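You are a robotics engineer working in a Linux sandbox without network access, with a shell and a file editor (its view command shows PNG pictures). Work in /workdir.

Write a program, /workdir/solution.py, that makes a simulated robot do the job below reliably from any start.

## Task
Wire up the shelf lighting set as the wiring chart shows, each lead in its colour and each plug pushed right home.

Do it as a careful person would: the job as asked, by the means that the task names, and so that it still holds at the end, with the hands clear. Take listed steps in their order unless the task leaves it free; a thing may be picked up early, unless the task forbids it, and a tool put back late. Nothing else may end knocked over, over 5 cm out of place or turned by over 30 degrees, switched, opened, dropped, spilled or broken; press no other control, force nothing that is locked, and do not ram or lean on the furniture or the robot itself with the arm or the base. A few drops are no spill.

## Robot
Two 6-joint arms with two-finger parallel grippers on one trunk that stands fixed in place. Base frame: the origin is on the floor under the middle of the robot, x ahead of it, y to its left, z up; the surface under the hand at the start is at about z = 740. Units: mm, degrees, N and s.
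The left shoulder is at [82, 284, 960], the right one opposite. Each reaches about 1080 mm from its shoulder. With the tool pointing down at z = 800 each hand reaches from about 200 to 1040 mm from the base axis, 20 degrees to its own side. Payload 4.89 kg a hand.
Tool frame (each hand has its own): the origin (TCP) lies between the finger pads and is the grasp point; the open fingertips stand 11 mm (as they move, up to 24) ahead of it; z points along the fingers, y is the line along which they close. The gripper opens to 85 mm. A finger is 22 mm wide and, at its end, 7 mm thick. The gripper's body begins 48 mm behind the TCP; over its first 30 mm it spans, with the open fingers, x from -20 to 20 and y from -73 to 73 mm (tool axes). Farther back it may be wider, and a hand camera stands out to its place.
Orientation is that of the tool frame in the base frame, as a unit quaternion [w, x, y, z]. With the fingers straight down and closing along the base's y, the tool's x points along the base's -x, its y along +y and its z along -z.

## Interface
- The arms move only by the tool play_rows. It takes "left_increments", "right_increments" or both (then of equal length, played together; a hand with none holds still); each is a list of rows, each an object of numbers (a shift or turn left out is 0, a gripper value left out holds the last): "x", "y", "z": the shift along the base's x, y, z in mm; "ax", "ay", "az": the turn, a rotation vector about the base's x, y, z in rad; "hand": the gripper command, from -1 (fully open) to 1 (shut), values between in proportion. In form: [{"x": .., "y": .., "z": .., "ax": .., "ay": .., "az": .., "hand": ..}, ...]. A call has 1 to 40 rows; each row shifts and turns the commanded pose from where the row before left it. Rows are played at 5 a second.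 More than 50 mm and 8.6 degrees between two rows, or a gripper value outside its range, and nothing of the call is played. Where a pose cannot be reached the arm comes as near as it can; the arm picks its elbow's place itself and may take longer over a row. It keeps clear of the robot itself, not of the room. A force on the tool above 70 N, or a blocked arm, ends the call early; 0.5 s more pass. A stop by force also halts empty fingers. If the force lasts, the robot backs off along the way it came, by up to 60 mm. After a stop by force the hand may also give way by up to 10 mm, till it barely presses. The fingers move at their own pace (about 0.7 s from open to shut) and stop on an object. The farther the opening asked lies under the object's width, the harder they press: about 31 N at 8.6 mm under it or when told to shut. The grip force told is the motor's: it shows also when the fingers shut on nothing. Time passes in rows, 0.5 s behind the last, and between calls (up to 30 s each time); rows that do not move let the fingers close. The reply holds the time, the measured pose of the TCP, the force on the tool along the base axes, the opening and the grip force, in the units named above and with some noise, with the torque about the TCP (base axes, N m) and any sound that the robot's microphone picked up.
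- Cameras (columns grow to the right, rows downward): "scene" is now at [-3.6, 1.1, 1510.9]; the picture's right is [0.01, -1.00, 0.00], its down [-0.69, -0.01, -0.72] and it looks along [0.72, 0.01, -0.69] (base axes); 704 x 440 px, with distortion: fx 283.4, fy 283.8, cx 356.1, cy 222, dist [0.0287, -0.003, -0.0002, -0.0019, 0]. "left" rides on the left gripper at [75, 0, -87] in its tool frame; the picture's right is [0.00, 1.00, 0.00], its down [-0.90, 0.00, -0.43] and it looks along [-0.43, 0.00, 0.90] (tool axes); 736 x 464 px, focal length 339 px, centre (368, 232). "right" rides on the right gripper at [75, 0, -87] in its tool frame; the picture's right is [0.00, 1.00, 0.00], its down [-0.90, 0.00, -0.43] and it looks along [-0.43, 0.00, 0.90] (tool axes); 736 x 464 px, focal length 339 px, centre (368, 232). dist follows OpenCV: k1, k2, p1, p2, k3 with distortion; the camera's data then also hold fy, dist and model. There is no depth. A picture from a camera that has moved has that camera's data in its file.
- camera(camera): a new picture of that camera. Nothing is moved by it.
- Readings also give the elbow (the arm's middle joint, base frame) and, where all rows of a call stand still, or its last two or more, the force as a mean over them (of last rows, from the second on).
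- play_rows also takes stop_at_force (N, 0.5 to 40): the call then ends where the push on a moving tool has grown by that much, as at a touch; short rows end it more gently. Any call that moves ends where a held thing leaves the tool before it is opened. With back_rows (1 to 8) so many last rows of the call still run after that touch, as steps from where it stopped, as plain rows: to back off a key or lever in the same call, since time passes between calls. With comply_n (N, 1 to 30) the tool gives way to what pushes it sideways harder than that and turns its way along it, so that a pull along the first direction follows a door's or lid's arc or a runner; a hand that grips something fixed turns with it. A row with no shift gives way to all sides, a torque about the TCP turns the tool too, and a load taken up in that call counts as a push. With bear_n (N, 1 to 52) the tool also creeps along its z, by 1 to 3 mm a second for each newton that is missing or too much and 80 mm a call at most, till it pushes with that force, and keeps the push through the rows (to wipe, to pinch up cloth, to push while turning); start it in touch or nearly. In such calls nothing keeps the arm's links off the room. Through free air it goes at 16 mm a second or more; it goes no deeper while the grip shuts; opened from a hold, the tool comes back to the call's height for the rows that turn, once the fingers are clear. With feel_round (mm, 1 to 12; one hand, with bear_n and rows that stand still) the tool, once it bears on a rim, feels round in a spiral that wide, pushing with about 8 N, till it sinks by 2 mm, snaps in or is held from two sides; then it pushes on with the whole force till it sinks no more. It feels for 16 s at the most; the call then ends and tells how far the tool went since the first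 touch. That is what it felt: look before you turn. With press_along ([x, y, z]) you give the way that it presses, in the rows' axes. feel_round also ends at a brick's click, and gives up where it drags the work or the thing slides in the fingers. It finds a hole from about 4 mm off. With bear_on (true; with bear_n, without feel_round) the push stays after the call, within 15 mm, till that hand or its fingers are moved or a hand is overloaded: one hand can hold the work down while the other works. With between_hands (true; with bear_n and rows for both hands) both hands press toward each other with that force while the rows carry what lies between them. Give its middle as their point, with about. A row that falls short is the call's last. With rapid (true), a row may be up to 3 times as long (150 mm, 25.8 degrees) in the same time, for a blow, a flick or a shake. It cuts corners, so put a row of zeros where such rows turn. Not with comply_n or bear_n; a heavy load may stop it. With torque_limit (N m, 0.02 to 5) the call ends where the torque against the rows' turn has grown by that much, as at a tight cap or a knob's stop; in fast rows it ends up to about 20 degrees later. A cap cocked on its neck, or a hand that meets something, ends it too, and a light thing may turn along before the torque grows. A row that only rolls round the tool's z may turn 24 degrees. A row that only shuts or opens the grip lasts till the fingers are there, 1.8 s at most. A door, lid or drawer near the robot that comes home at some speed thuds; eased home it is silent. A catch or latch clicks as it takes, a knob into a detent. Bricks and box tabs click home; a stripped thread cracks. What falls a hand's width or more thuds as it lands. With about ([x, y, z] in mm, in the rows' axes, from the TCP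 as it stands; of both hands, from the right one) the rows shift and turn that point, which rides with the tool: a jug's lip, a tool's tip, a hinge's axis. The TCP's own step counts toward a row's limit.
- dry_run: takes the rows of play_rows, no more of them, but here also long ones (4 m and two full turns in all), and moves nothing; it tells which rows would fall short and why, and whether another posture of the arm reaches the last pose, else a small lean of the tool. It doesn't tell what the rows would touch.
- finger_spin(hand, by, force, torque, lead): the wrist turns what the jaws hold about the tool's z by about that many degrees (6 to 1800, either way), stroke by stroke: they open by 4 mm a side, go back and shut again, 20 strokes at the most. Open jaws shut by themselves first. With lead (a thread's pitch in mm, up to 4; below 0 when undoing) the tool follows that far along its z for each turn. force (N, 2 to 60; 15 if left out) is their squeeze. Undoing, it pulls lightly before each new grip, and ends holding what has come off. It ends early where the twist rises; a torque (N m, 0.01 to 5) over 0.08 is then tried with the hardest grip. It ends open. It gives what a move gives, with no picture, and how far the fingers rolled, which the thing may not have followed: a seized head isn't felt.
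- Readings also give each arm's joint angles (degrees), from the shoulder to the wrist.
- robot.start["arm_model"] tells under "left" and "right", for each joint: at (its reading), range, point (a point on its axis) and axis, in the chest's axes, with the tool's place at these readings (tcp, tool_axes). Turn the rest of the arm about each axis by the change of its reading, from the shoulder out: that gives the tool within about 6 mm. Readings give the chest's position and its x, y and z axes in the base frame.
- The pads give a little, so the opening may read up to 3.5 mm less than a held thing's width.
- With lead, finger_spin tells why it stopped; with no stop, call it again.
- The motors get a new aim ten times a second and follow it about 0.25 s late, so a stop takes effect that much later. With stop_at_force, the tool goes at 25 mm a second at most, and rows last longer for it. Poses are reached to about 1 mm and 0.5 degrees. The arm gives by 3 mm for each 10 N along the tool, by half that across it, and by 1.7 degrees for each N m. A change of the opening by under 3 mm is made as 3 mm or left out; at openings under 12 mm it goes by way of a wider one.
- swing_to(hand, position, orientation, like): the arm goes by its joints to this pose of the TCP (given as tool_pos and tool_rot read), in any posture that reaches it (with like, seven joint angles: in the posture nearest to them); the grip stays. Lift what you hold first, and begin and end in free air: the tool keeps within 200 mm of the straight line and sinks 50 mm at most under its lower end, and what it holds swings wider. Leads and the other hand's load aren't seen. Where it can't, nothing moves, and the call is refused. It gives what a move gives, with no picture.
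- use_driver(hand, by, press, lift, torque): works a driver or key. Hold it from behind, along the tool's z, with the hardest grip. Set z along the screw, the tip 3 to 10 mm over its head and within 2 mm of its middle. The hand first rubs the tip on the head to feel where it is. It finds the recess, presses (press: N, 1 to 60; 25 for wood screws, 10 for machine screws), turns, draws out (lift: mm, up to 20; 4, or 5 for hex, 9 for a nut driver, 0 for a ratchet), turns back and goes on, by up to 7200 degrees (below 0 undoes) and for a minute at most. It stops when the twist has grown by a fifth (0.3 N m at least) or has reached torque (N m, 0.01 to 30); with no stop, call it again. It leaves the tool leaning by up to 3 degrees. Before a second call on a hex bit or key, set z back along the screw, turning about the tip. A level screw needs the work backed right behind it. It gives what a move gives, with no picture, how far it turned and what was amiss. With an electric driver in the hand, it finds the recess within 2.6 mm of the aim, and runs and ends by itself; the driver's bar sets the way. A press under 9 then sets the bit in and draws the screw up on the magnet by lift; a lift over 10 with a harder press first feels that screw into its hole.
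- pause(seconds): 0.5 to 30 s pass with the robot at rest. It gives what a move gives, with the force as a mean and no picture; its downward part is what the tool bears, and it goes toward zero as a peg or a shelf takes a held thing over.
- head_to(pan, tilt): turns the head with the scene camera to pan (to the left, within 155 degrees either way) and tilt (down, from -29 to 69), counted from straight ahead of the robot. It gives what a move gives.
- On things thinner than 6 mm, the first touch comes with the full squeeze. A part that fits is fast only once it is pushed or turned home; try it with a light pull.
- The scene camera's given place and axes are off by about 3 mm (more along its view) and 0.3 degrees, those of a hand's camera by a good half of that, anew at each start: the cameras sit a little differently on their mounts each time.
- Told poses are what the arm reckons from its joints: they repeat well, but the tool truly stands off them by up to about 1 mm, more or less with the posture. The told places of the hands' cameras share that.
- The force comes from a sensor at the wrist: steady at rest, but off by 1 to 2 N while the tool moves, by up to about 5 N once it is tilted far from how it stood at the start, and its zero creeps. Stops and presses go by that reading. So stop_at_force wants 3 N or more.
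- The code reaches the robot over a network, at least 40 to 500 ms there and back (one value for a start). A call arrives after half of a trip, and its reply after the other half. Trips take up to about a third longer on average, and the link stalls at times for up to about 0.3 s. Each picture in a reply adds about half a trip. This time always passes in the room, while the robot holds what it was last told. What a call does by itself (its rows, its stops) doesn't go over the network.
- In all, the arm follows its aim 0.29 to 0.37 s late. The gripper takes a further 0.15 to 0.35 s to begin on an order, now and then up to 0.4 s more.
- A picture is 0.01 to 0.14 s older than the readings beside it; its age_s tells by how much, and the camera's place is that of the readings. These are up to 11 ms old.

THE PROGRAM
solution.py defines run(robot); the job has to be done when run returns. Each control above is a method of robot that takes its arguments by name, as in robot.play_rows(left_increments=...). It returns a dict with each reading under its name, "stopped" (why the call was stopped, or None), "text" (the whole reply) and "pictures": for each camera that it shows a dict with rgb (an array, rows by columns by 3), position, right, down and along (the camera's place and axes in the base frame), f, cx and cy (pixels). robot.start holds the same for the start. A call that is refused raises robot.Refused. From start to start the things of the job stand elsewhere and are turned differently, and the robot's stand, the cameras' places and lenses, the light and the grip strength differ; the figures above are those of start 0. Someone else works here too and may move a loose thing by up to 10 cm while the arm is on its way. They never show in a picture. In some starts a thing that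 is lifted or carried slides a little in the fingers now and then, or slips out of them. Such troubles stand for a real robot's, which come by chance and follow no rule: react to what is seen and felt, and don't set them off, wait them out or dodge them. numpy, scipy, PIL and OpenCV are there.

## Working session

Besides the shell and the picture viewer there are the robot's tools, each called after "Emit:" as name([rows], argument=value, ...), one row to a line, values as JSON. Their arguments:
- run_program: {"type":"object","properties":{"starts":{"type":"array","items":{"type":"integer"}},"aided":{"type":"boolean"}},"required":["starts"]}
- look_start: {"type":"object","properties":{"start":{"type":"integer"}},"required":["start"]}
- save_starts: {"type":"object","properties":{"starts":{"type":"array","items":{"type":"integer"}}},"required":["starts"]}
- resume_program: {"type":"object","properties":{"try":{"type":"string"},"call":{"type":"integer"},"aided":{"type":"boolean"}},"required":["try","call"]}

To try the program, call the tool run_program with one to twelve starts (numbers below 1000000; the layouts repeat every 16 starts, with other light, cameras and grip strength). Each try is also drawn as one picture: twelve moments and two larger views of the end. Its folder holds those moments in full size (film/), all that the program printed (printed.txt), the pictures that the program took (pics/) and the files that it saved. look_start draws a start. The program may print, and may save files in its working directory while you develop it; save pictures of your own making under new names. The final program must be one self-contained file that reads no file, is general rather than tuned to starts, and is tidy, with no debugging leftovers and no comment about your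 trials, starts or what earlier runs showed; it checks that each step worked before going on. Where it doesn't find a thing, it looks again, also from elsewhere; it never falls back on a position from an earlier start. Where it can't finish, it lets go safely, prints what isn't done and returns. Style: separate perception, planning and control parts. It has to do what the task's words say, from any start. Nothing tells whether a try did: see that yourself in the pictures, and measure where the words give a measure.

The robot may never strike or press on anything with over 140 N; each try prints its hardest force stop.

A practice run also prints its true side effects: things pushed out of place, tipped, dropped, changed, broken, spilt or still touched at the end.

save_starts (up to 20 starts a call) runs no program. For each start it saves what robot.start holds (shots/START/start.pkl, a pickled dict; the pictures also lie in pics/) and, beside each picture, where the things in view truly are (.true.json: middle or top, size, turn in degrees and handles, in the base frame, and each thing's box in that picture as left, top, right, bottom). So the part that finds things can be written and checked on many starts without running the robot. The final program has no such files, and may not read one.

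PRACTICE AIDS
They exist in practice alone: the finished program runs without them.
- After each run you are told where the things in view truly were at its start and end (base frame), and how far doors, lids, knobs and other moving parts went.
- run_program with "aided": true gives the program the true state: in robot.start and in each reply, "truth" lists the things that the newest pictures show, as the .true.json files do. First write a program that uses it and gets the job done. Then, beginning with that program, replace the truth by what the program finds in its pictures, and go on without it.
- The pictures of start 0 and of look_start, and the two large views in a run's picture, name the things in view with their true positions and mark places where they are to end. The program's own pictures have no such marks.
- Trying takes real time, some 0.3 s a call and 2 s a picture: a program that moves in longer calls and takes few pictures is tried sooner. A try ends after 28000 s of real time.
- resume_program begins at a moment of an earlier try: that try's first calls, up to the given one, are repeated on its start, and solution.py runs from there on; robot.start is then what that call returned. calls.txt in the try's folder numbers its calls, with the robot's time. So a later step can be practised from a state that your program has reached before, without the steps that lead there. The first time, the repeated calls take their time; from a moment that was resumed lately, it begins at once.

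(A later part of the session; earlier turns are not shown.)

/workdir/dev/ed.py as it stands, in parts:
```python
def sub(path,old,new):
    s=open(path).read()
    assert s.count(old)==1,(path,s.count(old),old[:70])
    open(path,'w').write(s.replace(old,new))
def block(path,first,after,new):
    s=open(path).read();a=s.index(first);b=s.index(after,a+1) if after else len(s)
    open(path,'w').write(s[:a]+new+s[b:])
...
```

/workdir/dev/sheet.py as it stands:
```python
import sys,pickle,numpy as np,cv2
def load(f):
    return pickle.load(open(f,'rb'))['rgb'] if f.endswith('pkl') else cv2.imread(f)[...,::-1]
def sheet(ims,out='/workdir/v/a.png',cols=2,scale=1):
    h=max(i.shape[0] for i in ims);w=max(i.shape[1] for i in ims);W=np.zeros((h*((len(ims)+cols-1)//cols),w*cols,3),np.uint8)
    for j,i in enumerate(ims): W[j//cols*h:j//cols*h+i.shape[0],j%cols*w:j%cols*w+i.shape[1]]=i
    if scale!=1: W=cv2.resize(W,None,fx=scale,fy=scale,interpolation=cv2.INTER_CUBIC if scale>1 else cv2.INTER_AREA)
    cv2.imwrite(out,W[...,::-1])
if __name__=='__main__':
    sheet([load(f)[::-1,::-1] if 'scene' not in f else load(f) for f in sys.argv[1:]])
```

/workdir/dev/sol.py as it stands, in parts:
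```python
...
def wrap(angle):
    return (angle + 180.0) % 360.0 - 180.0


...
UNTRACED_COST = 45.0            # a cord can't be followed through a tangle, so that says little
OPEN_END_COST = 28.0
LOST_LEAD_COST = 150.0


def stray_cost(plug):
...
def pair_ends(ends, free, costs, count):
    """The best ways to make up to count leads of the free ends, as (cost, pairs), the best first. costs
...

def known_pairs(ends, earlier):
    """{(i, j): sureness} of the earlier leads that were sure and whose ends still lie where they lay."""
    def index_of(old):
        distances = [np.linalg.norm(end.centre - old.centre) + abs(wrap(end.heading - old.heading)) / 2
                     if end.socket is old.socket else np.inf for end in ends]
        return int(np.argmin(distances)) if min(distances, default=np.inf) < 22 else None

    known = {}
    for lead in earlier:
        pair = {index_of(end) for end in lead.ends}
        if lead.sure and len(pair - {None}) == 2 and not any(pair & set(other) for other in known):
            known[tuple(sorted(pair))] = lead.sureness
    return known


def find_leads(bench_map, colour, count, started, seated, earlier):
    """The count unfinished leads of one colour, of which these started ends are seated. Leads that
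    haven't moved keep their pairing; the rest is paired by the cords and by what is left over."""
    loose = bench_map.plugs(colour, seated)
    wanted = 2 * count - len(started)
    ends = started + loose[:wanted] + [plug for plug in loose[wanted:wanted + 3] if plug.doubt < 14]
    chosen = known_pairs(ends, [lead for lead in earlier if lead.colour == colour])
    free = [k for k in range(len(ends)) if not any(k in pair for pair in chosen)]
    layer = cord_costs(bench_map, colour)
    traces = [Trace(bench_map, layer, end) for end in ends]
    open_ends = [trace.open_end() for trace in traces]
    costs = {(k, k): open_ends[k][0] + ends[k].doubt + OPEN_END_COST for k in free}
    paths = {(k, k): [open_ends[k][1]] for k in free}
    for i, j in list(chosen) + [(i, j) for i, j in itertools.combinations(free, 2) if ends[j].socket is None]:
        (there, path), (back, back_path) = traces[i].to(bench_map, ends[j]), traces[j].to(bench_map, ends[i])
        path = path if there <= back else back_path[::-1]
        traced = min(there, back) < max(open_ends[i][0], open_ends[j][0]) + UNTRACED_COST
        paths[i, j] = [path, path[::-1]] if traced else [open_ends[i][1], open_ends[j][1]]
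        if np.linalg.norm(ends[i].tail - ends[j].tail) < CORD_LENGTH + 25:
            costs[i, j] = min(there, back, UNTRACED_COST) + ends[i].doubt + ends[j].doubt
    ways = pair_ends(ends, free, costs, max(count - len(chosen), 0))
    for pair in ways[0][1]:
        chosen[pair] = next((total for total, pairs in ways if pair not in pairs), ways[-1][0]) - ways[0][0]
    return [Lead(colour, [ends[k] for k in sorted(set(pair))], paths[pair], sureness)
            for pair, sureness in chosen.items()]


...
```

```bash
cd /workdir/dev; cat rp.py t30.py t31.py ed.py; ls; ls /workdir; ls /workdir/*/ | head -50
```

```text
"""replay a released run from its saved pictures"""
import sol,numpy as np,json,glob,os,cv2,sys,pickle,viz
from sol import *
from sheet import sheet
np.set_printoptions(precision=1,suppress=True,linewidth=200)
AX=np.array([[0,1,0],[-.9026,0,-.4305],[-.4305,0,.9026]]).T
class Run:
    def __init__(s,run):
        s.dir=f'/workdir/runs/{run.replace("_","_start")}/pics/';s.name=run;s.mount={h:CAMERA_MOUNT for h in HANDS}
        s.pics=[]
        for f in sorted(glob.glob(s.dir+'*.json'),key=lambda f:int(os.path.basename(f).split('_')[0])):
            b=os.path.basename(f)[:-5]
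            if 'true' in b or 'scene' in b or b.startswith('000'): continue
            s.pics.append((int(b.split('_')[0]),b.split('_')[1],json.load(open(f)),f[:-4]+'png'))
        first=[s.view(k) for k in range(8)]
        for h in HANDS:
            vs=[v for v,p in zip(first,s.pics) if p[1]==h];s.mount[h]=true_mount(vs)
        s.row=find_row([s.view(k) for k in range(8)],BENCH_Z);name_sockets(s.row);s.bench=Bench(BENCH_Z,s.row)
        s.pairs=wiring(s.row,list('CADB'))
        sv=[k for k,p in enumerate(s.pics) if abs(p[2]['position'][2]-1020)<8 and abs(p[2]['along'][2]+.972)<.01]
        s.surveys=[sv[i:i+8] for i in range(0,len(sv)-7,8)]
        s.bench.extent=s.map(0).bench_extent()
    def view(s,k,opening=85.):
        n,h,d,f=s.pics[k];d=dict(d,rgb=cv2.imread(f)[...,::-1]);A=np.array([d['right'],d['down'],d['along']]).T;R=A@AX.T
        return View(d,np.array(d['position'])-R@CAMERA_MOUNT,R,opening,s.mount[h],AX)
    def map(s,i): return BenchMap([Look(s.view(k),s.bench) for k in s.surveys[i]],s.bench)
    def call(s,i): return s.pics[s.surveys[i][-1]][0]
    def mosaic(s,i,ys=(60,-440),xs=(5,-260),step=.5,z=6):
        views=[s.view(k) for k in s.surveys[i]];c=s.row.middle
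        P=grid(np.arange(*xs,-step),np.arange(*ys,-step))+c[:2];P=np.dstack([P,np.full(P.shape[:2],740+z)])
        idx=np.abs(P[0,:,1,None]-[v.place[1] for v in views]).argmin(1);im=np.zeros(P.shape,np.uint8)
        for j,v in enumerate(views):
            if (idx==j).any(): im[:,idx==j]=sample(v.rgb,v.project(P[:,idx==j]))
        cv2.putText(im,'%s s%d'%(s.name,i),(3,im.shape[0]-8),0,.6,(255,255,0),2);return im
if __name__=='__main__':
    ims=[]
    for a in sys.argv[2:]:
        run,_,sel=a.partition(':');r=Run(run)
        ims+=[r.mosaic(int(i),step=float(sys.argv[1]),ys=(100,-440),xs=(5,-245)) for i in (sel or '-1').split(',')]
    sheet(ims,cols=2 if len(ims)>1 else 1)
from rp import *
r=Run(sys.argv[1]);leads=[];ims=[]
for i in range(int(sys.argv[2]),int(sys.argv[3])):
    m=r.map(i);seated=[p for p in (seated_plug(s,r.row) for s in r.row.sockets) if m.shows_seated(p)]
    taken={p.socket for p in seated};pairs=[p for p in r.pairs if not set(p)<=taken and p[0].colour=='white']
    started=[p for p in seated if any(p.socket in q for q in pairs)]
    leads=find_leads(m,'white',len(pairs),started,seated,leads)
    print(i,r.call(i),[p.socket.name for p in seated],[([e.socket.name if e.socket else (tuple(e.centre[:2].round().astype(int).tolist()),round(e.doubt)) for e in l.ends],round(min(l.sureness,99))) for l in leads])
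    im=viz.draw(m,leads)[:300,200:1100].copy();cv2.putText(im,str(i),(5,290),0,.7,(255,255,0),2);ims.append(im)
sheet(ims,cols=2)
import pickle,glob,os,sol,sys
from sol import *
from cv import ld
from t16 import surveys
for d in sorted(glob.glob('/workdir/runs/01[4568]_start*')):
    run=os.path.basename(d).replace('_start','_');out=[]
    for k in surveys(run):
        D=pickle.load(open(f'{d}/{k:03d}_survey.pkl','rb'));W=[l for l in D['leads'] if l.colour=='white']
        out+=['#%d:%.0f%s'%(k,l.sureness,'' if len(l.ends)==2 else 'o') for l in W if l.ends[0].socket is not None and len(W)>1 and l.sureness<30]
    if out: print(run,*out)
def sub(path,old,new):
    s=open(path).read()
    assert s.count(old)==1,(path,s.count(old),old[:70])
    open(path,'w').write(s.replace(old,new))
def block(path,first,after,new):
    s=open(path).read();a=s.index(first);b=s.index(after,a+1) if after else len(s)
    open(path,'w').write(s[:a]+new+s[b:])
V='src/30_lead_vision.py';P='src/40_planning.py';S='src/60_skills.py';J='src/70_job.py';H='src/00_head.py';R='src/50_rig.py';G='src/10_geometry.py';U='src/20_setup_vision.py'
__pycache__
base.py
build.sh
cv.py
data.py
dbg.py
e.py
e1.py
e2.py
e3.py
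e4.py
e5.py
e6.py
ed.py
fv.py
hv.py
kin.py
lg.sh
m1.py
m2.py
rel_v1.py
release.py
rep.sh
rp.py
sheet.py
sol.py
src
src_v1
src_v2
src_v3
sv.py
t1.py
t10.py
t11.py
t12.py
t13.py
t14.py
t15.py
t16.py
t17.py
t18.py
t19.py
t2.py
t20.py
t21.py
t22.py
t23.py
t24.py
t3.py
t30.py
t31.py
t32.py
t33.py
t4.py
t5.py
t6.py
t7.py
t8.py
t9.py
unused.py
viz.py
dev
pics
runs
shots
solution.py
start0
v
/workdir/dev/:
__pycache__
base.py
build.sh
cv.py
data.py
dbg.py
e.py
e1.py
e2.py
e3.py
e4.py
e5.py
e6.py
ed.py
fv.py
hv.py
kin.py
lg.sh
m1.py
m2.py
rel_v1.py
release.py
rep.sh
rp.py
sheet.py
sol.py
src
src_v1
src_v2
src_v3
sv.py
t1.py
t10.py
t11.py
t12.py
t13.py
t14.py
t15.py
t16.py
t17.py
t18.py
t19.py
t2.py
t20.py
t21.py
t22.py
t23.py
t24.py
t3.py
```

```bash
cd /workdir/dev; cp -r src src_v4; cat build.sh; cat t16.py | head -40; cat t32.py t33.py; time python t30.py 019_100 0 12
```

```text
#!/bin/bash
cd /workdir/dev; (cat src/00_head.py; echo "from dbg import log"; cat src/[1-9]*.py) > sol.py
cat > ../solution.py <<'G'
import sys; sys.path.insert(0,'/workdir/dev')
import sol,dbg
def run(robot): dbg.guarded(lambda: sol.run(dbg.Counted(robot)))
G
python -m pyflakes sol.py 2>/dev/null
import sol,numpy as np,time,glob,os,sys
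from sol import *
from cv import ld
np.set_printoptions(precision=1,suppress=True,linewidth=200)
def surveys(run): return [int(os.path.basename(f)[:3]) for f in sorted(glob.glob(f'/workdir/runs/{run.replace("_","_start")}/*survey.pkl'))]
def bmap(run,k):
    d=ld(run,k);b=d['job']['bench'];return d,BenchMap([Look(v,b) for v in d['views']],b)
if __name__=='__main__':
  for run,ks in (('011_13',(25,33,37,41)),('011_0',(67,)),('011_7',(66,)),('011_13',(66,))):
    for k in ks:
        d,m=bmap(run,k);j=d['job'];layer=cord_costs(m,'white')
        seated=[p for p in j['seated'] if p.colour=='white'];loose=m.plugs('white',j['seated'])
        ends=seated+loose[:4];t0=time.time()
        T=[Trace(m,layer,e) for e in ends]
        print(run,k,'%.2f s'%(time.time()-t0),[e.socket.name if e.socket else (e.centre[:2].round(),round(e.doubt)) for e in ends])
        print(np.array([[min(t.to(m,e)[0],999) for e in ends]+[t.open_end()[0]] for t in T]).round().astype(int))
        out=[]
        for p in j['seated']:
            f,q=fit_plug([m.look_at(p.centre)],p,(6,1.5,.5,2,1,3),starts=(0,-5,-10))
            out.append('%.1f/%.2f'%((f.centre-p.centre)[0],q))
        print(out)
from t16 import *
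import rp,itertools
from multiprocessing import Pool
def check(m,row,pairs):
    W=[p for p in pairs if p[0].colour=='white'];layer=cord_costs(m,'white')
    A=[seated_plug(p[0],row) for p in W];B=[seated_plug(p[1],row) for p in W]
    TA=[Trace(m,layer,e) for e in A];TB=[Trace(m,layer,e) for e in B]
    C=np.array([[min(TA[i].to(m,B[j])[0],TB[j].to(m,A[i])[0],99) for j in range(4)] for i in range(4)])
    tot={p:sum(min(C[i,j],45) for i,j in enumerate(p)) for p in itertools.permutations(range(4))}
    alt=min((v,p) for p,v in tot.items() if p!=(0,1,2,3))
    return 'diag %s chart %.0f alt %.0f %s'%(np.diag(C).round(),tot[0,1,2,3],alt[0],alt[1])
def f(d):
    run=os.path.basename(d).replace('_start','_')
    if run.startswith('019'):
        r=rp.Run(run);return run+' '+check(r.map(-1),r.row,r.pairs)
    D,m=bmap(run,surveys(run)[-1]);return run+' '+check(m,m.bench.row,D['job']['pairs'])
with Pool(6) as p:
    for l in p.imap(f,sorted(glob.glob('/workdir/runs/01[5689]_start*'))): print(l)
from rp import *
r=Run('019_103');last=0
for i,s in enumerate(r.surveys):
    between=[(p[0],p[1][0],[round(x) for x in p[2]['position']]) for p in r.pics[last:s[0]]]
    if i>9: print(i,r.call(i),between[:6])
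    last=s[-1]+1
0 32 [] [([((654, 187), 0), ((630, -335), 0)], 73), ([((703, 272), 0), ((813, -230), 4)], 47), ([((855, 269), 0), ((835, -241), 2)], 47), ([((772, -348), 0), ((873, 164), 0)], 74)]
1 85 ['LIGHT B'] [([((654, 187), 0), ((630, -335), 0)], 73), ([((703, 272), 0), ((811, -233), 1)], 47), ([((854, 270), 0), ((835, -241), 0)], 47), (['LIGHT B', ((872, 156), 0)], 76)]
2 110 ['LIGHT B'] [([((654, 188), 0), ((630, -335), 0)], 73), ([((703, 271), 0), ((811, -234), 1)], 47), ([((835, -241), 0), ((852, 275), 0)], 47), (['LIGHT B', ((841, 157), 3)], 57)]
3 132 ['LIGHT B'] [([((654, 187), 0), ((630, -335), 0)], 73), ([((703, 271), 0), ((811, -233), 1)], 47), ([((852, 275), 0), ((836, -241), 0)], 47), (['LIGHT B', ((841, 156), 2)], 57)]
4 160 ['LIGHT B'] [([((654, 187), 0), ((630, -335), 0)], 73), (['LIGHT B', ((781, -36), 0)], 45), ([((705, 197), 0), ((767, -232), 1)], 53), ([((834, 200), 0), ((675, -195), 3)], 37)]
5 200 ['channel 4', 'LIGHT B'] [([((654, 187), 0), ((629, -334), 0)], 73), ([((705, 196), 0), ((765, -231), 1)], 53), ([((834, 200), 0), ((677, -194), 3)], 37)]
6 238 ['channel 4', 'LIGHT B'] [([((654, 187), 0), ((629, -332), 0)], 73), ([((699, 112), 0), ((751, -212), 4)], 29), ([((834, 199), 0), ((794, -311), 1)], 37)]
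7 278 ['channel 4', 'LIGHT B', 'LIGHT D'] [([((654, 187), 0), ((630, -333), 1)], 73), (['LIGHT D', ((834, -49), 1)], 30), ([((699, 112), 0), ((751, -211), 4)], 24)]
8 313 ['channel 4', 'LIGHT B', 'LIGHT D'] [([((654, 187), 0), ((629, -333), 0)], 73), (['LIGHT D', ((699, 112), 0)], 0), ([((757, -34), 1), ((722, -190), 2)], 0)]
9 350 ['channel 3', 'channel 4', 'LIGHT B', 'LIGHT D'] [([((654, 188), 0), ((630, -333), 1)], 73), ([((757, -34), 1), ((723, -189), 1)], 37)]
10 396 ['channel 3', 'channel 4', 'LIGHT A', 'LIGHT B', 'LIGHT D'] [([((654, 187), 0), ((629, -333), 0)], 73), (['LIGHT A', ((777, -40), 0)], 53)]
11 436 ['channel 2', 'channel 3', 'channel 4', 'LIGHT A', 'LIGHT B', 'LIGHT D'] [([((654, 187), 0), ((629, -333), 1)], 73)]
real	0m14.405s
user	0m14.138s
sys	0m0.436s
```

View /workdir/v/a.png

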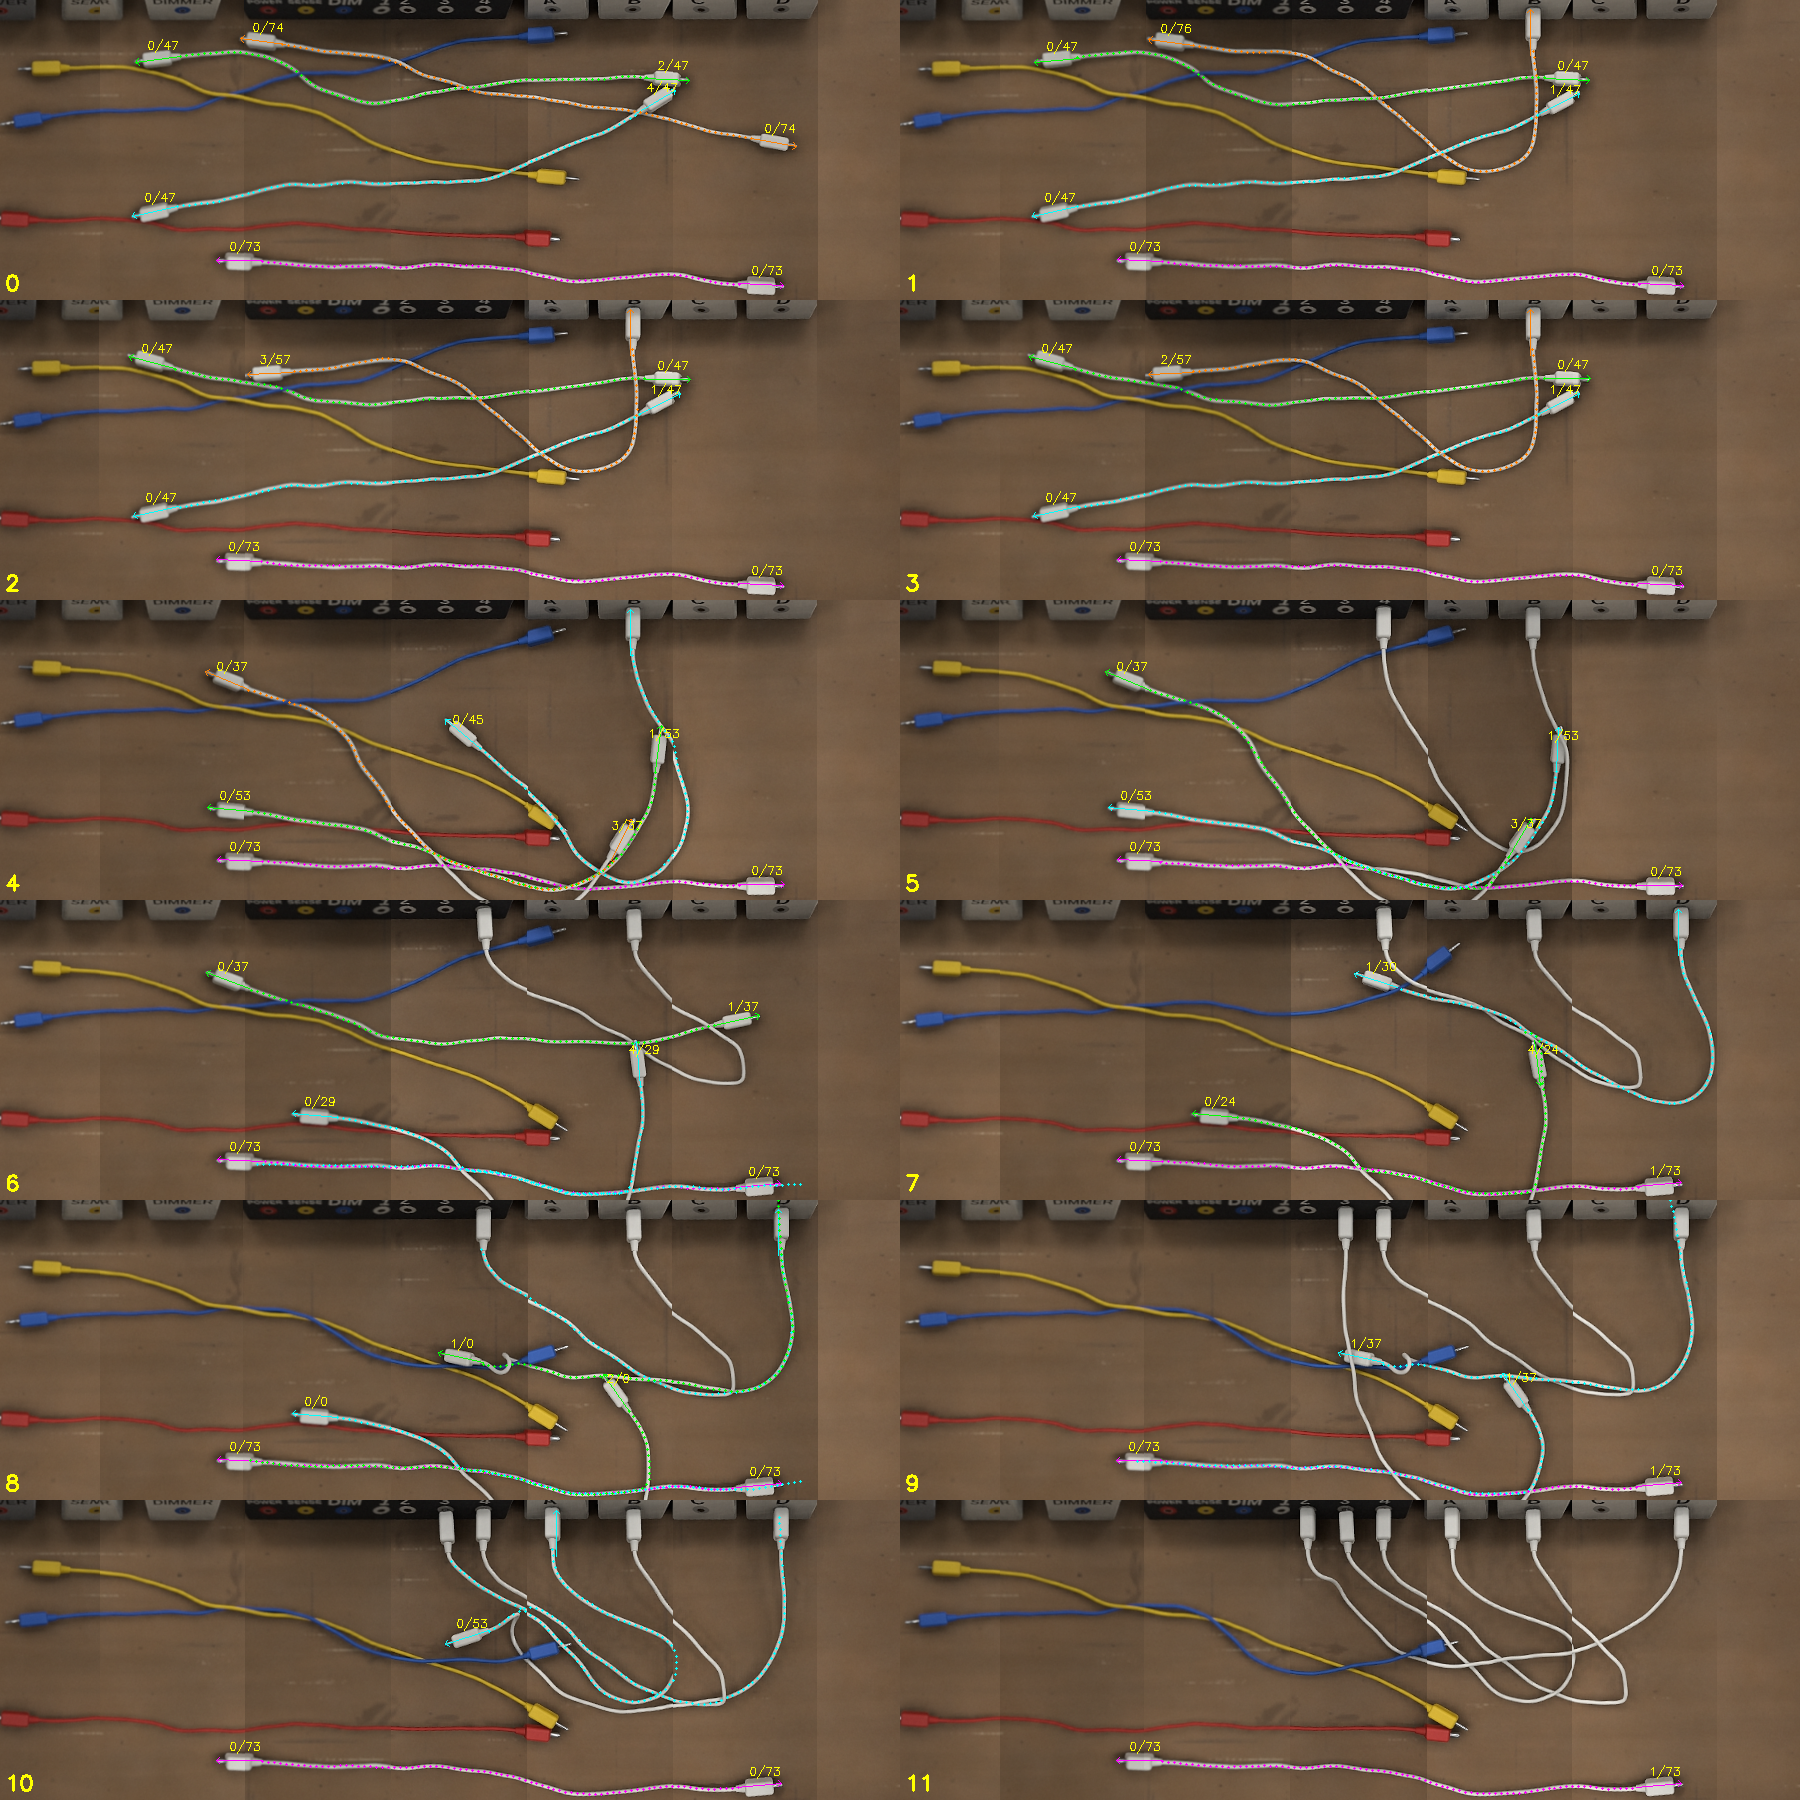

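```bash
cd /workdir/dev; cat > e7.py <<'E'
from ed import *
sub(V,'''OPEN_END_COST = 28.0
LOST_LEAD_COST = 150.0
''','''OPEN_END_COST = 28.0
MOVED_FAR_COST = 36.0
LOST_LEAD_COST = 220.0
''')
block(V,'def known_pairs','def find_leads','''def displacement(old, new):
    return float(np.linalg.norm(new.centre - old.centre) + abs(wrap(new.heading - old.heading)) / 2)


def known_pairs(ends, earlier):
    """{(i, j): sureness} of the earlier leads that were sure and whose ends still lie where they lay;
    and the other earlier leads."""
    def index_of(old):
        distances = [displacement(old, end) if end.socket is old.socket else np.inf for end in ends]
        return int(np.argmin(distances)) if min(distances, default=np.inf) < 22 else None

    known, others = {}, []
    for lead in earlier:
        pair = {index_of(end) for end in lead.ends}
        if lead.sure and len(pair - {None}) == 2 and not any(pair & set(other) for other in known):
            known[tuple(sorted(pair))] = lead.sureness
        else:
            others.append(lead)
    return known, others


def moving_cost(old, new):
    """How unlikely it is that one plug has got from the old place to the new."""
    if new.socket is not None:
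        return MOVED_FAR_COST * (old.socket is not new.socket)
    return min(9 * math.log1p(displacement(old, new) / 10) + 15 * (old.socket is not None), MOVED_FAR_COST)


def memory_costs(ends, earlier):
    """How badly each two ends, as one lead, fit the leads as they last lay: plugs seldom move far, and
    the ends of a sure lead stay together. The diagonal is for leads with one end found."""
    olds = [(end, lead) for lead in earlier for end in lead.ends]
    moving = np.full((len(olds) + 1, len(ends)), MOVED_FAR_COST)
    mixing = np.zeros((len(olds) + 1,) * 2)
    for a, (old, lead) in enumerate(olds):
        moving[a] = [moving_cost(old, end) for end in ends]
        if lead.sure:
            mixing[a, :-1] = [0 if other is lead else lead.sureness / 2 for _, other in olds]
        mixing[a, a] = np.inf
    mixing = np.maximum(mixing, mixing.T)
    costs = (moving[:, None, :, None] + moving[None, :, None, :] + mixing[:, :, None, None]).min((0, 1))
    np.fill_diagonal(costs, moving.min(0) + MOVED_FAR_COST)
    return costs


''')
sub(V,'''haven't moved keep their pairing; the rest is paired by the cords and by what is left over."""''','''haven't moved keep their pairing; the rest is paired by the cords, by how the leads last lay and
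    by what is left over."""''')
sub(V,'''    chosen = known_pairs(ends, [lead for lead in earlier if lead.colour == colour])
''','''    chosen, moved = known_pairs(ends, [lead for lead in earlier if lead.colour == colour])
''')
sub(V,'''    ways = pair_ends(ends, free, costs, max(count - len(chosen), 0))
''','''    memory = memory_costs(ends, moved)
    costs = {pair: cost + memory[pair] for pair, cost in costs.items()}
    ways = pair_ends(ends, free, costs, max(count - len(chosen), 0))
''')
E
python e7.py; (cat src/00_head.py; echo "from dbg import log"; cat src/[1-9]*.py) > sol.py; python t30.py 019_100 0 12; cat dbg.py; sed -n 1,30p /workdir/runs/016_start21/log.txt | cut -c1-220
```

```text
0 32 [] [([((654, 187), 0), ((630, -335), 0)], 73), ([((703, 272), 0), ((813, -230), 4)], 47), ([((855, 269), 0), ((835, -241), 2)], 47), ([((772, -348), 0), ((873, 164), 0)], 74)]
1 85 ['LIGHT B'] [([((654, 187), 0), ((630, -335), 0)], 73), ([((703, 272), 0), ((811, -233), 1)], 47), ([((854, 270), 0), ((835, -241), 0)], 47), (['LIGHT B', ((872, 156), 0)], 99)]
2 110 ['LIGHT B'] [([((654, 188), 0), ((630, -335), 0)], 73), ([((703, 271), 0), ((811, -234), 1)], 47), ([((835, -241), 0), ((852, 275), 0)], 47), (['LIGHT B', ((841, 157), 3)], 80)]
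3 132 ['LIGHT B'] [([((654, 187), 0), ((630, -335), 0)], 73), ([((703, 271), 0), ((811, -233), 1)], 47), ([((852, 275), 0), ((836, -241), 0)], 47), (['LIGHT B', ((841, 156), 2)], 80)]
4 160 ['LIGHT B'] [([((654, 187), 0), ((630, -335), 0)], 73), (['LIGHT B', ((781, -36), 0)], 44), ([((705, 197), 0), ((767, -232), 1)], 55), ([((834, 200), 0), ((675, -195), 3)], 42)]
5 200 ['channel 4', 'LIGHT B'] [([((654, 187), 0), ((629, -334), 0)], 73), ([((705, 196), 0), ((765, -231), 1)], 55), ([((834, 200), 0), ((677, -194), 3)], 42)]
6 238 ['channel 4', 'LIGHT B'] [([((654, 187), 0), ((629, -332), 0)], 73), ([((699, 112), 0), ((751, -212), 4)], 43), ([((834, 199), 0), ((794, -311), 1)], 43)]
7 278 ['channel 4', 'LIGHT B', 'LIGHT D'] [([((654, 187), 0), ((630, -333), 1)], 73), (['LIGHT D', ((834, -49), 1)], 30), ([((699, 112), 0), ((751, -211), 4)], 30)]
8 313 ['channel 4', 'LIGHT B', 'LIGHT D'] [([((654, 187), 0), ((629, -333), 0)], 73), (['LIGHT D', ((757, -34), 1)], 14), ([((699, 112), 0), ((722, -190), 2)], 14)]
9 350 ['channel 3', 'channel 4', 'LIGHT B', 'LIGHT D'] [([((654, 188), 0), ((630, -333), 1)], 73), ([((757, -34), 1), ((723, -189), 1)], 73)]
10 396 ['channel 3', 'channel 4', 'LIGHT A', 'LIGHT B', 'LIGHT D'] [([((654, 187), 0), ((629, -333), 0)], 73), (['LIGHT A', ((777, -40), 0)], 75)]
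11 436 ['channel 2', 'channel 3', 'channel 4', 'LIGHT A', 'LIGHT B', 'LIGHT D'] [([((654, 187), 0), ((629, -333), 1)], 73)]
"""development only: logging to log.txt and pictures"""
import numpy as np,cv2,pickle,os,sys,time
np.set_printoptions(precision=1,suppress=True,linewidth=250)
TRUTH=[];N=[0];CALLS=[0];F=open('log.txt','w') if os.path.basename(os.getcwd())!='dev' else sys.stdout
def fmt(a):
    if type(a).__name__=='Plug': return '%s%s h%.0f p%.0f r%.0f'%(a.colour,a.centre,a.heading,a.pitch,a.roll)
    if type(a).__name__=='Grasp': return 'open %.1f cost %.1f z %.1f'%(a.opening,a.cost,a.pose.point[2])
    return str(a)[:260]
def small(v):
    import copy
    v=copy.copy(v);v.rgb=cv2.imencode('.jpg',v.rgb,[1,97,cv2.IMWRITE_JPEG_SAMPLING_FACTOR,cv2.IMWRITE_JPEG_SAMPLING_FACTOR_444])[1];return v
def log(*a,looks=None,plug=None,bench_map=None,leads=None,job=None,**kw):
    import viz
    if a[0]=='': return
    tag=''
    if job is not None and TRUTH and len(job.seated)>7 and not any(p[0].colour=='white' for p in job.unfinished()):
        S=job.bench.row.sockets;nm=lambda c:min(S,key=lambda s:abs(s.point[1]-c[1])).name
        got={tuple(sorted((nm(T[i+1]['centre']),nm(T[i+2]['centre'])))) for T in TRUTH[-8:] for i in range(len(T)-2) if [t['name'] for t in T[i:i+3]]==['white lead','white plug','white plug']}
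        want={tuple(sorted(s.name for s in p)) for p in job.pairs if p[0].colour=='white'}
        if not job.unfinished():
            dx={nm(t['centre']):(round(job.bench.row.gap(np.array(t['centre']))-(11.5 if t['name'][0] in 'yb' else 14),1)) for T in TRUTH[-8:] for t in T if t['name'].endswith('plug')}
            print('TRUE OUT',np.array([dx.get(s.name,np.nan) for s in S]),file=F)
        if not job.unfinished(): print('PAIRS','right %d'%len(got) if got<=want else 'WRONG %s'%got,file=F)
    if looks is not None or bench_map is not None:
        N[0]+=1;tag='%03d_%s'%(N[0],a[0].strip().split()[0])
        if looks is not None:
            pickle.dump(dict(views=[small(l.view) for l in looks],plug=plug,**kw),open(tag+'.pkl','wb'))
        else:
            cv2.imwrite(tag+'.jpg',viz.draw(bench_map,leads)[...,::-1])
            st={k:v for k,v in job.__dict__.items() if k not in('rig','skills','map')}
            pickle.dump(dict(views=[small(l.view) for l in bench_map.looks],leads=leads,job=st,mounts=job.rig.mounts,mount_axes=job.rig.mount_axes,call=CALLS[0]),open(tag+'.pkl','wb'))
    print('[%d]'%CALLS[0],*map(fmt,a),tag[:3] and '#'+tag[:3],file=F,flush=True)
class Counted:
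    def __init__(s,r,start=None): s.r=r;s.start=start or r.start;s.Refused=r.Refused
    def __getattr__(s,k):
        def f(**kw):
            CALLS[0]+=1;r=getattr(s.r,k)(**kw)
            if k=='camera' and r.get('truth'): TRUTH.append(r['truth'])
            if r.get('heard') and 'snap' not in str(r['heard']): log('HEARD',r['heard'])
            for l in r['text'].splitlines():
                if 'out of reach' in l or 'short by' in l or 'blocked' in l: log('TEXT',l)
            if r.get('stopped') and 'as much as was asked' not in r['stopped']: log('STOPPED',r['stopped'])
            return r
        return f
def guarded(f):
    import io,contextlib,traceback
    out=io.StringIO()
    try:
        with contextlib.redirect_stdout(out): f()
    except Exception as e:
        F.write('CRASH '+traceback.format_exc());print('CRASH',repr(e))
    F.write(out.getvalue());F.flush();t=out.getvalue()
    print('done %d, not done %d'%(t.count('Done:'),t.count('Not done')))
[27] survey [('r', 2, 76), ('y', 2, 75), ('b', 2, 76), ('w', 2, 53), ('w', 2, 71), ('w', 2, 71), ('w', 2, 74)] #001
[27] STEP rake white[ 877.3 -458.6  746.5] h-88 p0 r0 
[32] rake -6 [ 0.2 -0.  -0.5] 
[45] survey [('r', 2, 76), ('y', 2, 75), ('b', 2, 76), ('w', 2, 53), ('w', 2, 71), ('w', 2, 71), ('w', 2, 74)] #002
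[45] STEP plug white[ 839.3 -456.6  746.5] h-98 p0 r0 LIGHT B 
[52] inspect white[ 838.7 -456.9  746.6] h-97 p-1 r4 quality 0.82 #003
[52] grasp right tilt 12 open 17.2 cost 1.5 z 767.9 True None 
[55] pregrasp [-0.2  0.2  0.1] quality 0.97 #004
[57] gripped 12.8 28.8 [0.2 0.2 0.4] 
[58] carried [ 802.3 -302.8  819.4] [ 0.3 -0.2  0.2] 12.8 29.1 None None 
[59] carried [ 851.1 -303.7  785.9] [0.5 0.3 0.7] 12.8 29.0 None None 
[63] held [0.  0.  1.5] pitch -9 sharp 0.61 #005
[63] put down white[ 777.9 -303.2  746.5] h-80 p0 r0 
[64] carried [ 775.7 -294.8  819.4] [0.7 0.3 0.3] 13.2 28.5 None None 
[67] MISHAP the plug has slid in the fingers 
[79] survey [('r', 2, 76), ('y', 2, 75), ('b', 2, 76), ('w', 2, 53), ('w', 2, 71), ('w', 2, 71), ('w', 1, 3)] #006
[79] STEP plug white[ 848.3 -296.6  746.5] h-85 p0 r0 LIGHT B 
[86] inspect white[ 847.5 -295.9  747.3] h-84 p-0 r5 quality 0.88 #007
[86] grasp right tilt 13 open 17.3 cost 1.5 z 768.6 True None 
[91] pregrasp [-0.5 -0.  -0. ] quality 0.95 #008
[93] gripped 13.2 29.1 [-0.1 -0.2 -0.1] 
[94] carried [ 803.2 -303.   818.7] [0.3 0.8 0.5] 13.2 28.8 None None 
[95] carried [ 851.7 -302.8  785.2] [0.4 0.3 1.1] 12.8 29.6 None None 
[99] held [0. 0. 0.] pitch 0 sharp 0.76 #009
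[99] socket [-0.  -0.4 -0.4] 
[102]  push 7.3: depth 1.8 force 7.1 [-7.1  0.2  2.7] None 
[103]  push 15.4: depth 7.6 force 14.5 [-14.5  -1.7   4. ] snap 
[104]  push 18.3: depth 7.7 force 25.1 [-25.1  -1.7   5.7] snap 
[119] survey [('r', 2, 76), ('y', 2, 75), ('b', 2, 76), ('w', 2, 71), ('w', 2, 71), ('w', 2, 60), ('w', 2, 60)] #010
[119] STEP plug white[790.3 165.4 746.5] h90 p0 r0 channel 4 
```

```bash
cd /workdir/runs/019_start103; ls; cat printed.txt; sed -n 500,516p calls.txt | cut -c1-260; ls pics | grep -E '^(49|50|51)[0-9]_.*png'
```

```text
calls.txt
film
film.png
pics
printed.txt
solution.py
Trying anew with the yellow plug for SENSE: the fingers didn't shut on the plug alone.
Done: white lead from channel 1 to LIGHT C.
Done: white lead from channel 2 to LIGHT A.
Done: white lead from channel 3 to LIGHT D.
Done: white lead from channel 4 to LIGHT B.
Done: red lead from POWER to DRIVER.
Done: yellow lead from SENSE to SENSOR.
Done: blue lead from DIM to DIMMER.
500 902.9 s play_rows
501 904.7 s play_rows
502 909.1 s play_rows
503 909.3 s camera
504 909.5 s camera
505 912.1 s play_rows
506 912.2 s camera
507 912.5 s camera
508 915.0 s play_rows
509 915.2 s camera
510 915.4 s camera
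511 917.3 s play_rows
512 917.5 s camera
513 917.7 s camera
514 922.8 s play_rows
515 926.0 s play_rows
516 926.2 s camera
490_left.png
491_right.png
493_left.png
494_right.png
498_left.png
500_left.png
502_left.png
507_left.png
513_left.png
514_right.png
516_left.png
517_right.png
519_left.png
```

```bash
cd /workdir/runs/019_start103; sed -n 484,503p calls.txt | cut -c1-260; cd /workdir/dev; python - <<'E'
import cv2,json,numpy as np
from sheet import sheet
ims=[]
for n in ('498_left','500_left','502_left','507_left'):
    f='/workdir/runs/019_start103/pics/'+n
    d=json.load(open(f+'.json'));print(n,np.round(d['position']),np.round(d['along'],2))
    ims.append(cv2.imread(f+'.png')[...,::-1].copy())
sheet(ims,cols=2)
E
```

```text
484 870.2 s play_rows
485 872.0 s play_rows
486 881.3 s play_rows
487 885.1 s play_rows
488 886.3 s play_rows
489 887.5 s play_rows
490 888.6 s play_rows
491 888.8 s camera
492 890.1 s play_rows
493 891.2 s play_rows
494 892.4 s play_rows
495 894.2 s play_rows
496 896.2 s play_rows
497 897.9 s play_rows
498 899.4 s play_rows
499 900.9 s play_rows
500 902.9 s play_rows
501 904.7 s play_rows
502 909.1 s play_rows
503 909.3 s camera
498_left [817.  31. 930.] [-0.09 -0.42 -0.9 ]
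500_left [662.  68. 930.] [-0.1  -0.42 -0.9 ]
502_left [768. 172. 929.] [-0.1  -0.42 -0.9 ]
507_left [761. 135. 873.] [-0.14 -0.58 -0.8 ]
```

View /workdir/v/a.png

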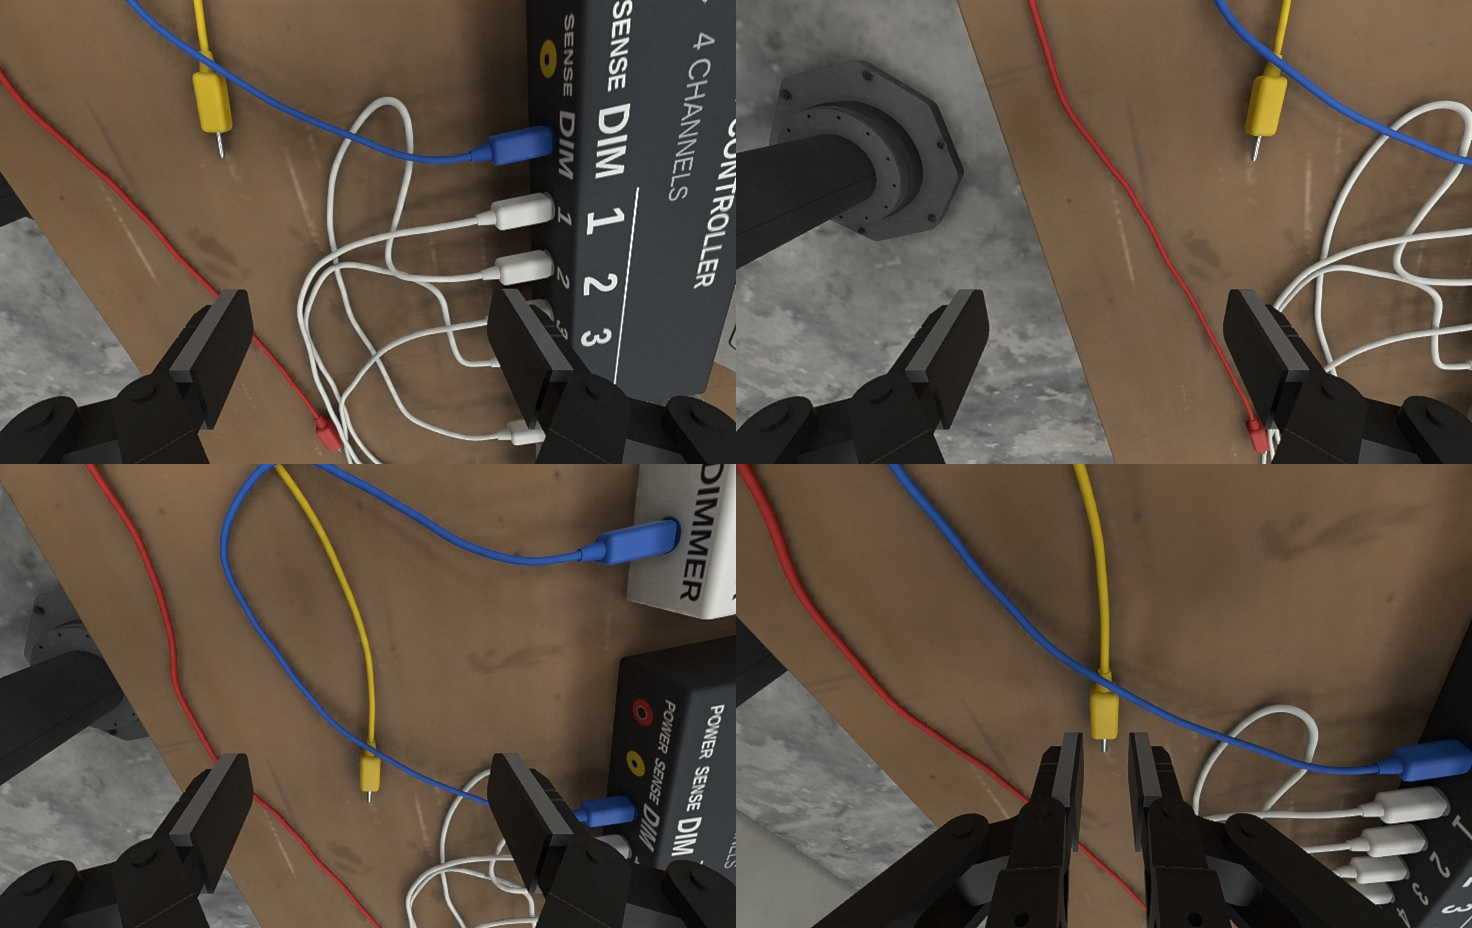

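```bash
cd /workdir/runs; grep -B4 -A4 -h "STOPPED" 01[4568]_start*/log.txt | grep -v "left the tool" | grep -B4 -A4 STOPPED | cut -c1-250 | head -70; grep -c "" /dev/null; grep -h STOPPED 01[4568]_start*/log.txt | sed 's/\[[0-9]*\]//' | cut -c1-80 | sort | uniq -c
```

```text
[611] STEP plug yellow[755.9  97.2 746.5] h-82 p0 r0 SENSE 
[618] inspect yellow[755.5  92.7 746.4] h-82 p1 r5 quality 0.66 #058
[618] grasp left 13 open 17.2 cost 13.2 z 770.8 
[620] pregrasp [-0.3 -0.3 -0. ] quality 0.80 #059
[622] STOPPED stopped in row 1 (left hand): the force on the tool passed its limit at 70 N (the readings are from after the stop); the commanded pose is now the measured one 
[622] gripped 13.7 29.7 [1.2 0.3 2.4] 
[623] carried [750.3 131.2 774.2] [ 0.3 -0.6  1.3] 14.4 0.1 None None 
[625] MISHAP the plug slipped out of the fingers 
[637] survey [('r', 2, 75), ('y', 2, 54)] #060
0
      1  STOPPED stopped in row 1 (left hand): the force on the tool passed its limit at
      1  STOPPED stopped in row 1 (left hand): the held thing left the tool; the command
      1  STOPPED stopped in row 2 (right hand): the held thing left the tool; the comman
      1  STOPPED stopped in row 7 (left hand): the held thing left the tool; the command
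```

```bash
cd /workdir/runs/019_start103; sed -n 440,545p calls.txt | awk '{printf "%s:%s:%s ", $1,$2,substr($4,1,1)} END{print ""}'; ls pics | grep png | sort -n | sed -n '150,215p' | tr '\n' ' '
```

```text
440:801.8:c 441:802.0:c 442:804.5:p 443:804.7:c 444:804.9:c 445:810.2:p 446:817.0:p 447:817.2:c 448:819.0:p 449:819.2:c 450:820.9:p 451:821.0:c 452:823.8:p 453:825.0:p 454:826.2:p 455:827.4:p 456:827.5:c 457:830.3:p 458:831.4:p 459:833.1:p 460:834.9:p 461:841.1:p 462:841.2:c 463:841.5:c 464:843.2:p 465:843.3:c 466:843.6:c 467:845.2:p 468:845.4:c 469:845.6:c 470:847.5:p 471:847.7:c 472:847.9:c 473:852.3:p 474:858.5:p 475:858.7:c 476:860.6:p 477:860.8:c 478:862.5:p 479:862.6:c 480:865.0:p 481:866.2:p 482:867.4:p 483:867.5:c 484:870.2:p 485:872.0:p 486:881.3:p 487:885.1:p 488:886.3:p 489:887.5:p 490:888.6:p 491:888.8:c 492:890.1:p 493:891.2:p 494:892.4:p 495:894.2:p 496:896.2:p 497:897.9:p 498:899.4:p 499:900.9:p 500:902.9:p 501:904.7:p 502:909.1:p 503:909.3:c 504:909.5:c 505:912.1:p 506:912.2:c 507:912.5:c 508:915.0:p 509:915.2:c 510:915.4:c 511:917.3:p 512:917.5:c 513:917.7:c 514:922.8:p 515:926.0:p 516:926.2:c 517:928.7:p 518:928.9:c 519:931.5:p 520:931.6:c 521:933.3:p 522:934.5:p 523:935.6:p 524:936.8:p 525:937.0:c 526:939.7:p 527:941.2:p 528:956.4:p 529:967.6:p 530:971.8:p 531:973.0:p 532:973.2:c 533:974.5:p 534:975.7:p 535:976.9:p 536:978.6:p 537:980.6:p 538:982.2:p 539:983.8:p 540:985.7:p 541:987.5:p 542:991.7:p 543:991.9:c 544:992.1:c 545:994.6:p 
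450_right.png 453_left.png 455_left.png 458_left.png 463_left.png 473_left.png 484_left.png 485_right.png 487_left.png 488_right.png 490_left.png 491_right.png 493_left.png 494_right.png 498_left.png 500_left.png 502_left.png 507_left.png 513_left.png 514_right.png 516_left.png 517_right.png 519_left.png 520_right.png 522_left.png 523_right.png 526_left.png 529_left.png 531_left.png 535_left.png 543_left.png 556_left.png 557_right.png 559_left.png 560_right.png 562_left.png 563_right.png 565_left.png 566_right.png 569_left.png 571_left.png 573_left.png 578_left.png 586_left.png 597_left.png 598_right.png 600_left.png 601_right.png 603_left.png 604_right.png 606_left.png 607_right.png 610_left.png 612_left.png 614_left.png 620_left.png 625_left.png 635_left.png 636_right.png 638_left.png 639_right.png 641_left.png 642_right.png 644_left.png 645_right.png 781_left.png 
```

```bash
cd /workdir; cat > solution.py <<'E'
def run(robot):
    k=lambda r:{n:r.get('left_'+n) for n in ('tool_pos','force','grip_width','gripper_force','ft_torque')}
    print(robot.start.get('stopped'),k(robot.start))
    r=robot.play_rows(left_increments=[{'hand':1.0},{}]);print(r['stopped'],k(r))
    robot.camera(camera='left')
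E
```

```text
(no output)
```

Emit:
resume_program(try="019_start103", call=457)

```text
start 103: the program ran to its end; ended at 832 s after 2 calls; force stops 1, the hardest at 70 N; side effects: none; picture: runs/020_start103/film.png
truly, at the start (base frame, mm): red lead middle [662.0, 21.0, 743.0]; red plug middle [646.0, 282.0, 746.0], turned 3.0 degrees; red plug middle [678.0, -240.0, 746.0], turned -177.0 degrees; yellow lead middle [730.0, 89.0, 743.0]; yellow plug middle [717.0, 352.0, 746.0], turned 3.0 degrees; yellow plug middle [744.0, -174.0, 746.0], turned -177.0 degrees; blue lead middle [814.0, -65.0, 743.0]; blue plug middle [799.0, 197.0, 746.0], turned 4.0 degrees; blue plug middle [850.0, -325.0, 746.0], turned -172.0 degrees; white lead middle [642.0, -103.0, 743.0]; white plug middle [644.0, 158.0, 746.0], turned 0.0 degrees; white plug middle [639.0, -364.0, 746.0], turned 180.0 degrees; white lead middle [728.0, -217.0, 743.0]; white plug middle [722.0, 44.0, 746.0], turned 2.0 degrees; white plug middle [736.0, -478.0, 746.0], turned -178.0 degrees; white lead middle [795.0, -74.0, 743.0]
truly, at the end (base frame, mm): red lead middle [668.0, 26.0, 743.0]; red plug middle [646.0, 282.0, 746.0], turned 3.0 degrees; red plug middle [725.0, -226.0, 746.0], turned -172.0 degrees; yellow lead middle [731.0, 222.0, 746.0]; yellow plug middle [672.0, 18.0, 746.0], turned 161.0 degrees; blue lead middle [755.0, 91.0, 750.0]; blue plug middle [883.0, -15.0, 764.0], turned -90.0 degrees; white lead middle [773.0, -201.0, 751.0]; white plug middle [881.0, -50.0, 764.0], turned -90.0 degrees; white plug middle [881.0, -377.0, 764.0], turned -91.0 degrees; white lead middle [772.0, -285.0, 750.0]; white plug middle [881.0, -120.0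, 764.0], turned -90.0 degrees; white plug middle [881.0, -452.0, 764.0], turned -90.0 degrees; white lead middle [804.0, -95.0, 751.0]; white plug middle [881.0, -85.0, 764.0], turned -90.0 degrees; white plug middle [881.0, -230.0, 764.0], turned -90.0 degrees
None {'tool_pos': [738.2, 39.9, 770.9], 'force': [0.6, -1.0, 1.5], 'grip_width': 17.6, 'gripper_force': 0.3, 'ft_torque': [0.14, 0.03, -0.01]}
stopped in row 1 (left hand): the force on the tool passed its limit at 70 N (the readings are from after the stop); the commanded pose is now the measured one {'tool_pos': [738.3, 39.0, 773.7], 'force': [-0.4, -1.2, 1.2], 'grip_width': 0.0, 'gripper_force': 28.0, 'ft_torque': [0.17, -0.04, 0.03]}
```

```bash
cd /workdir; cat > solution.py <<'E'
def run(robot):
    k=lambda r:{n:r.get('left_'+n) for n in ('tool_pos','force','grip_width','gripper_force','ft_torque')}
    robot.camera(camera='left')
    for w in (14.4,11.3,0):
        r=robot.play_rows(left_increments=[{'hand':1-2*w/85},{}]);print(w,r['stopped'],k(r))
        robot.camera(camera='left')
E
```

```text
(no output)
```

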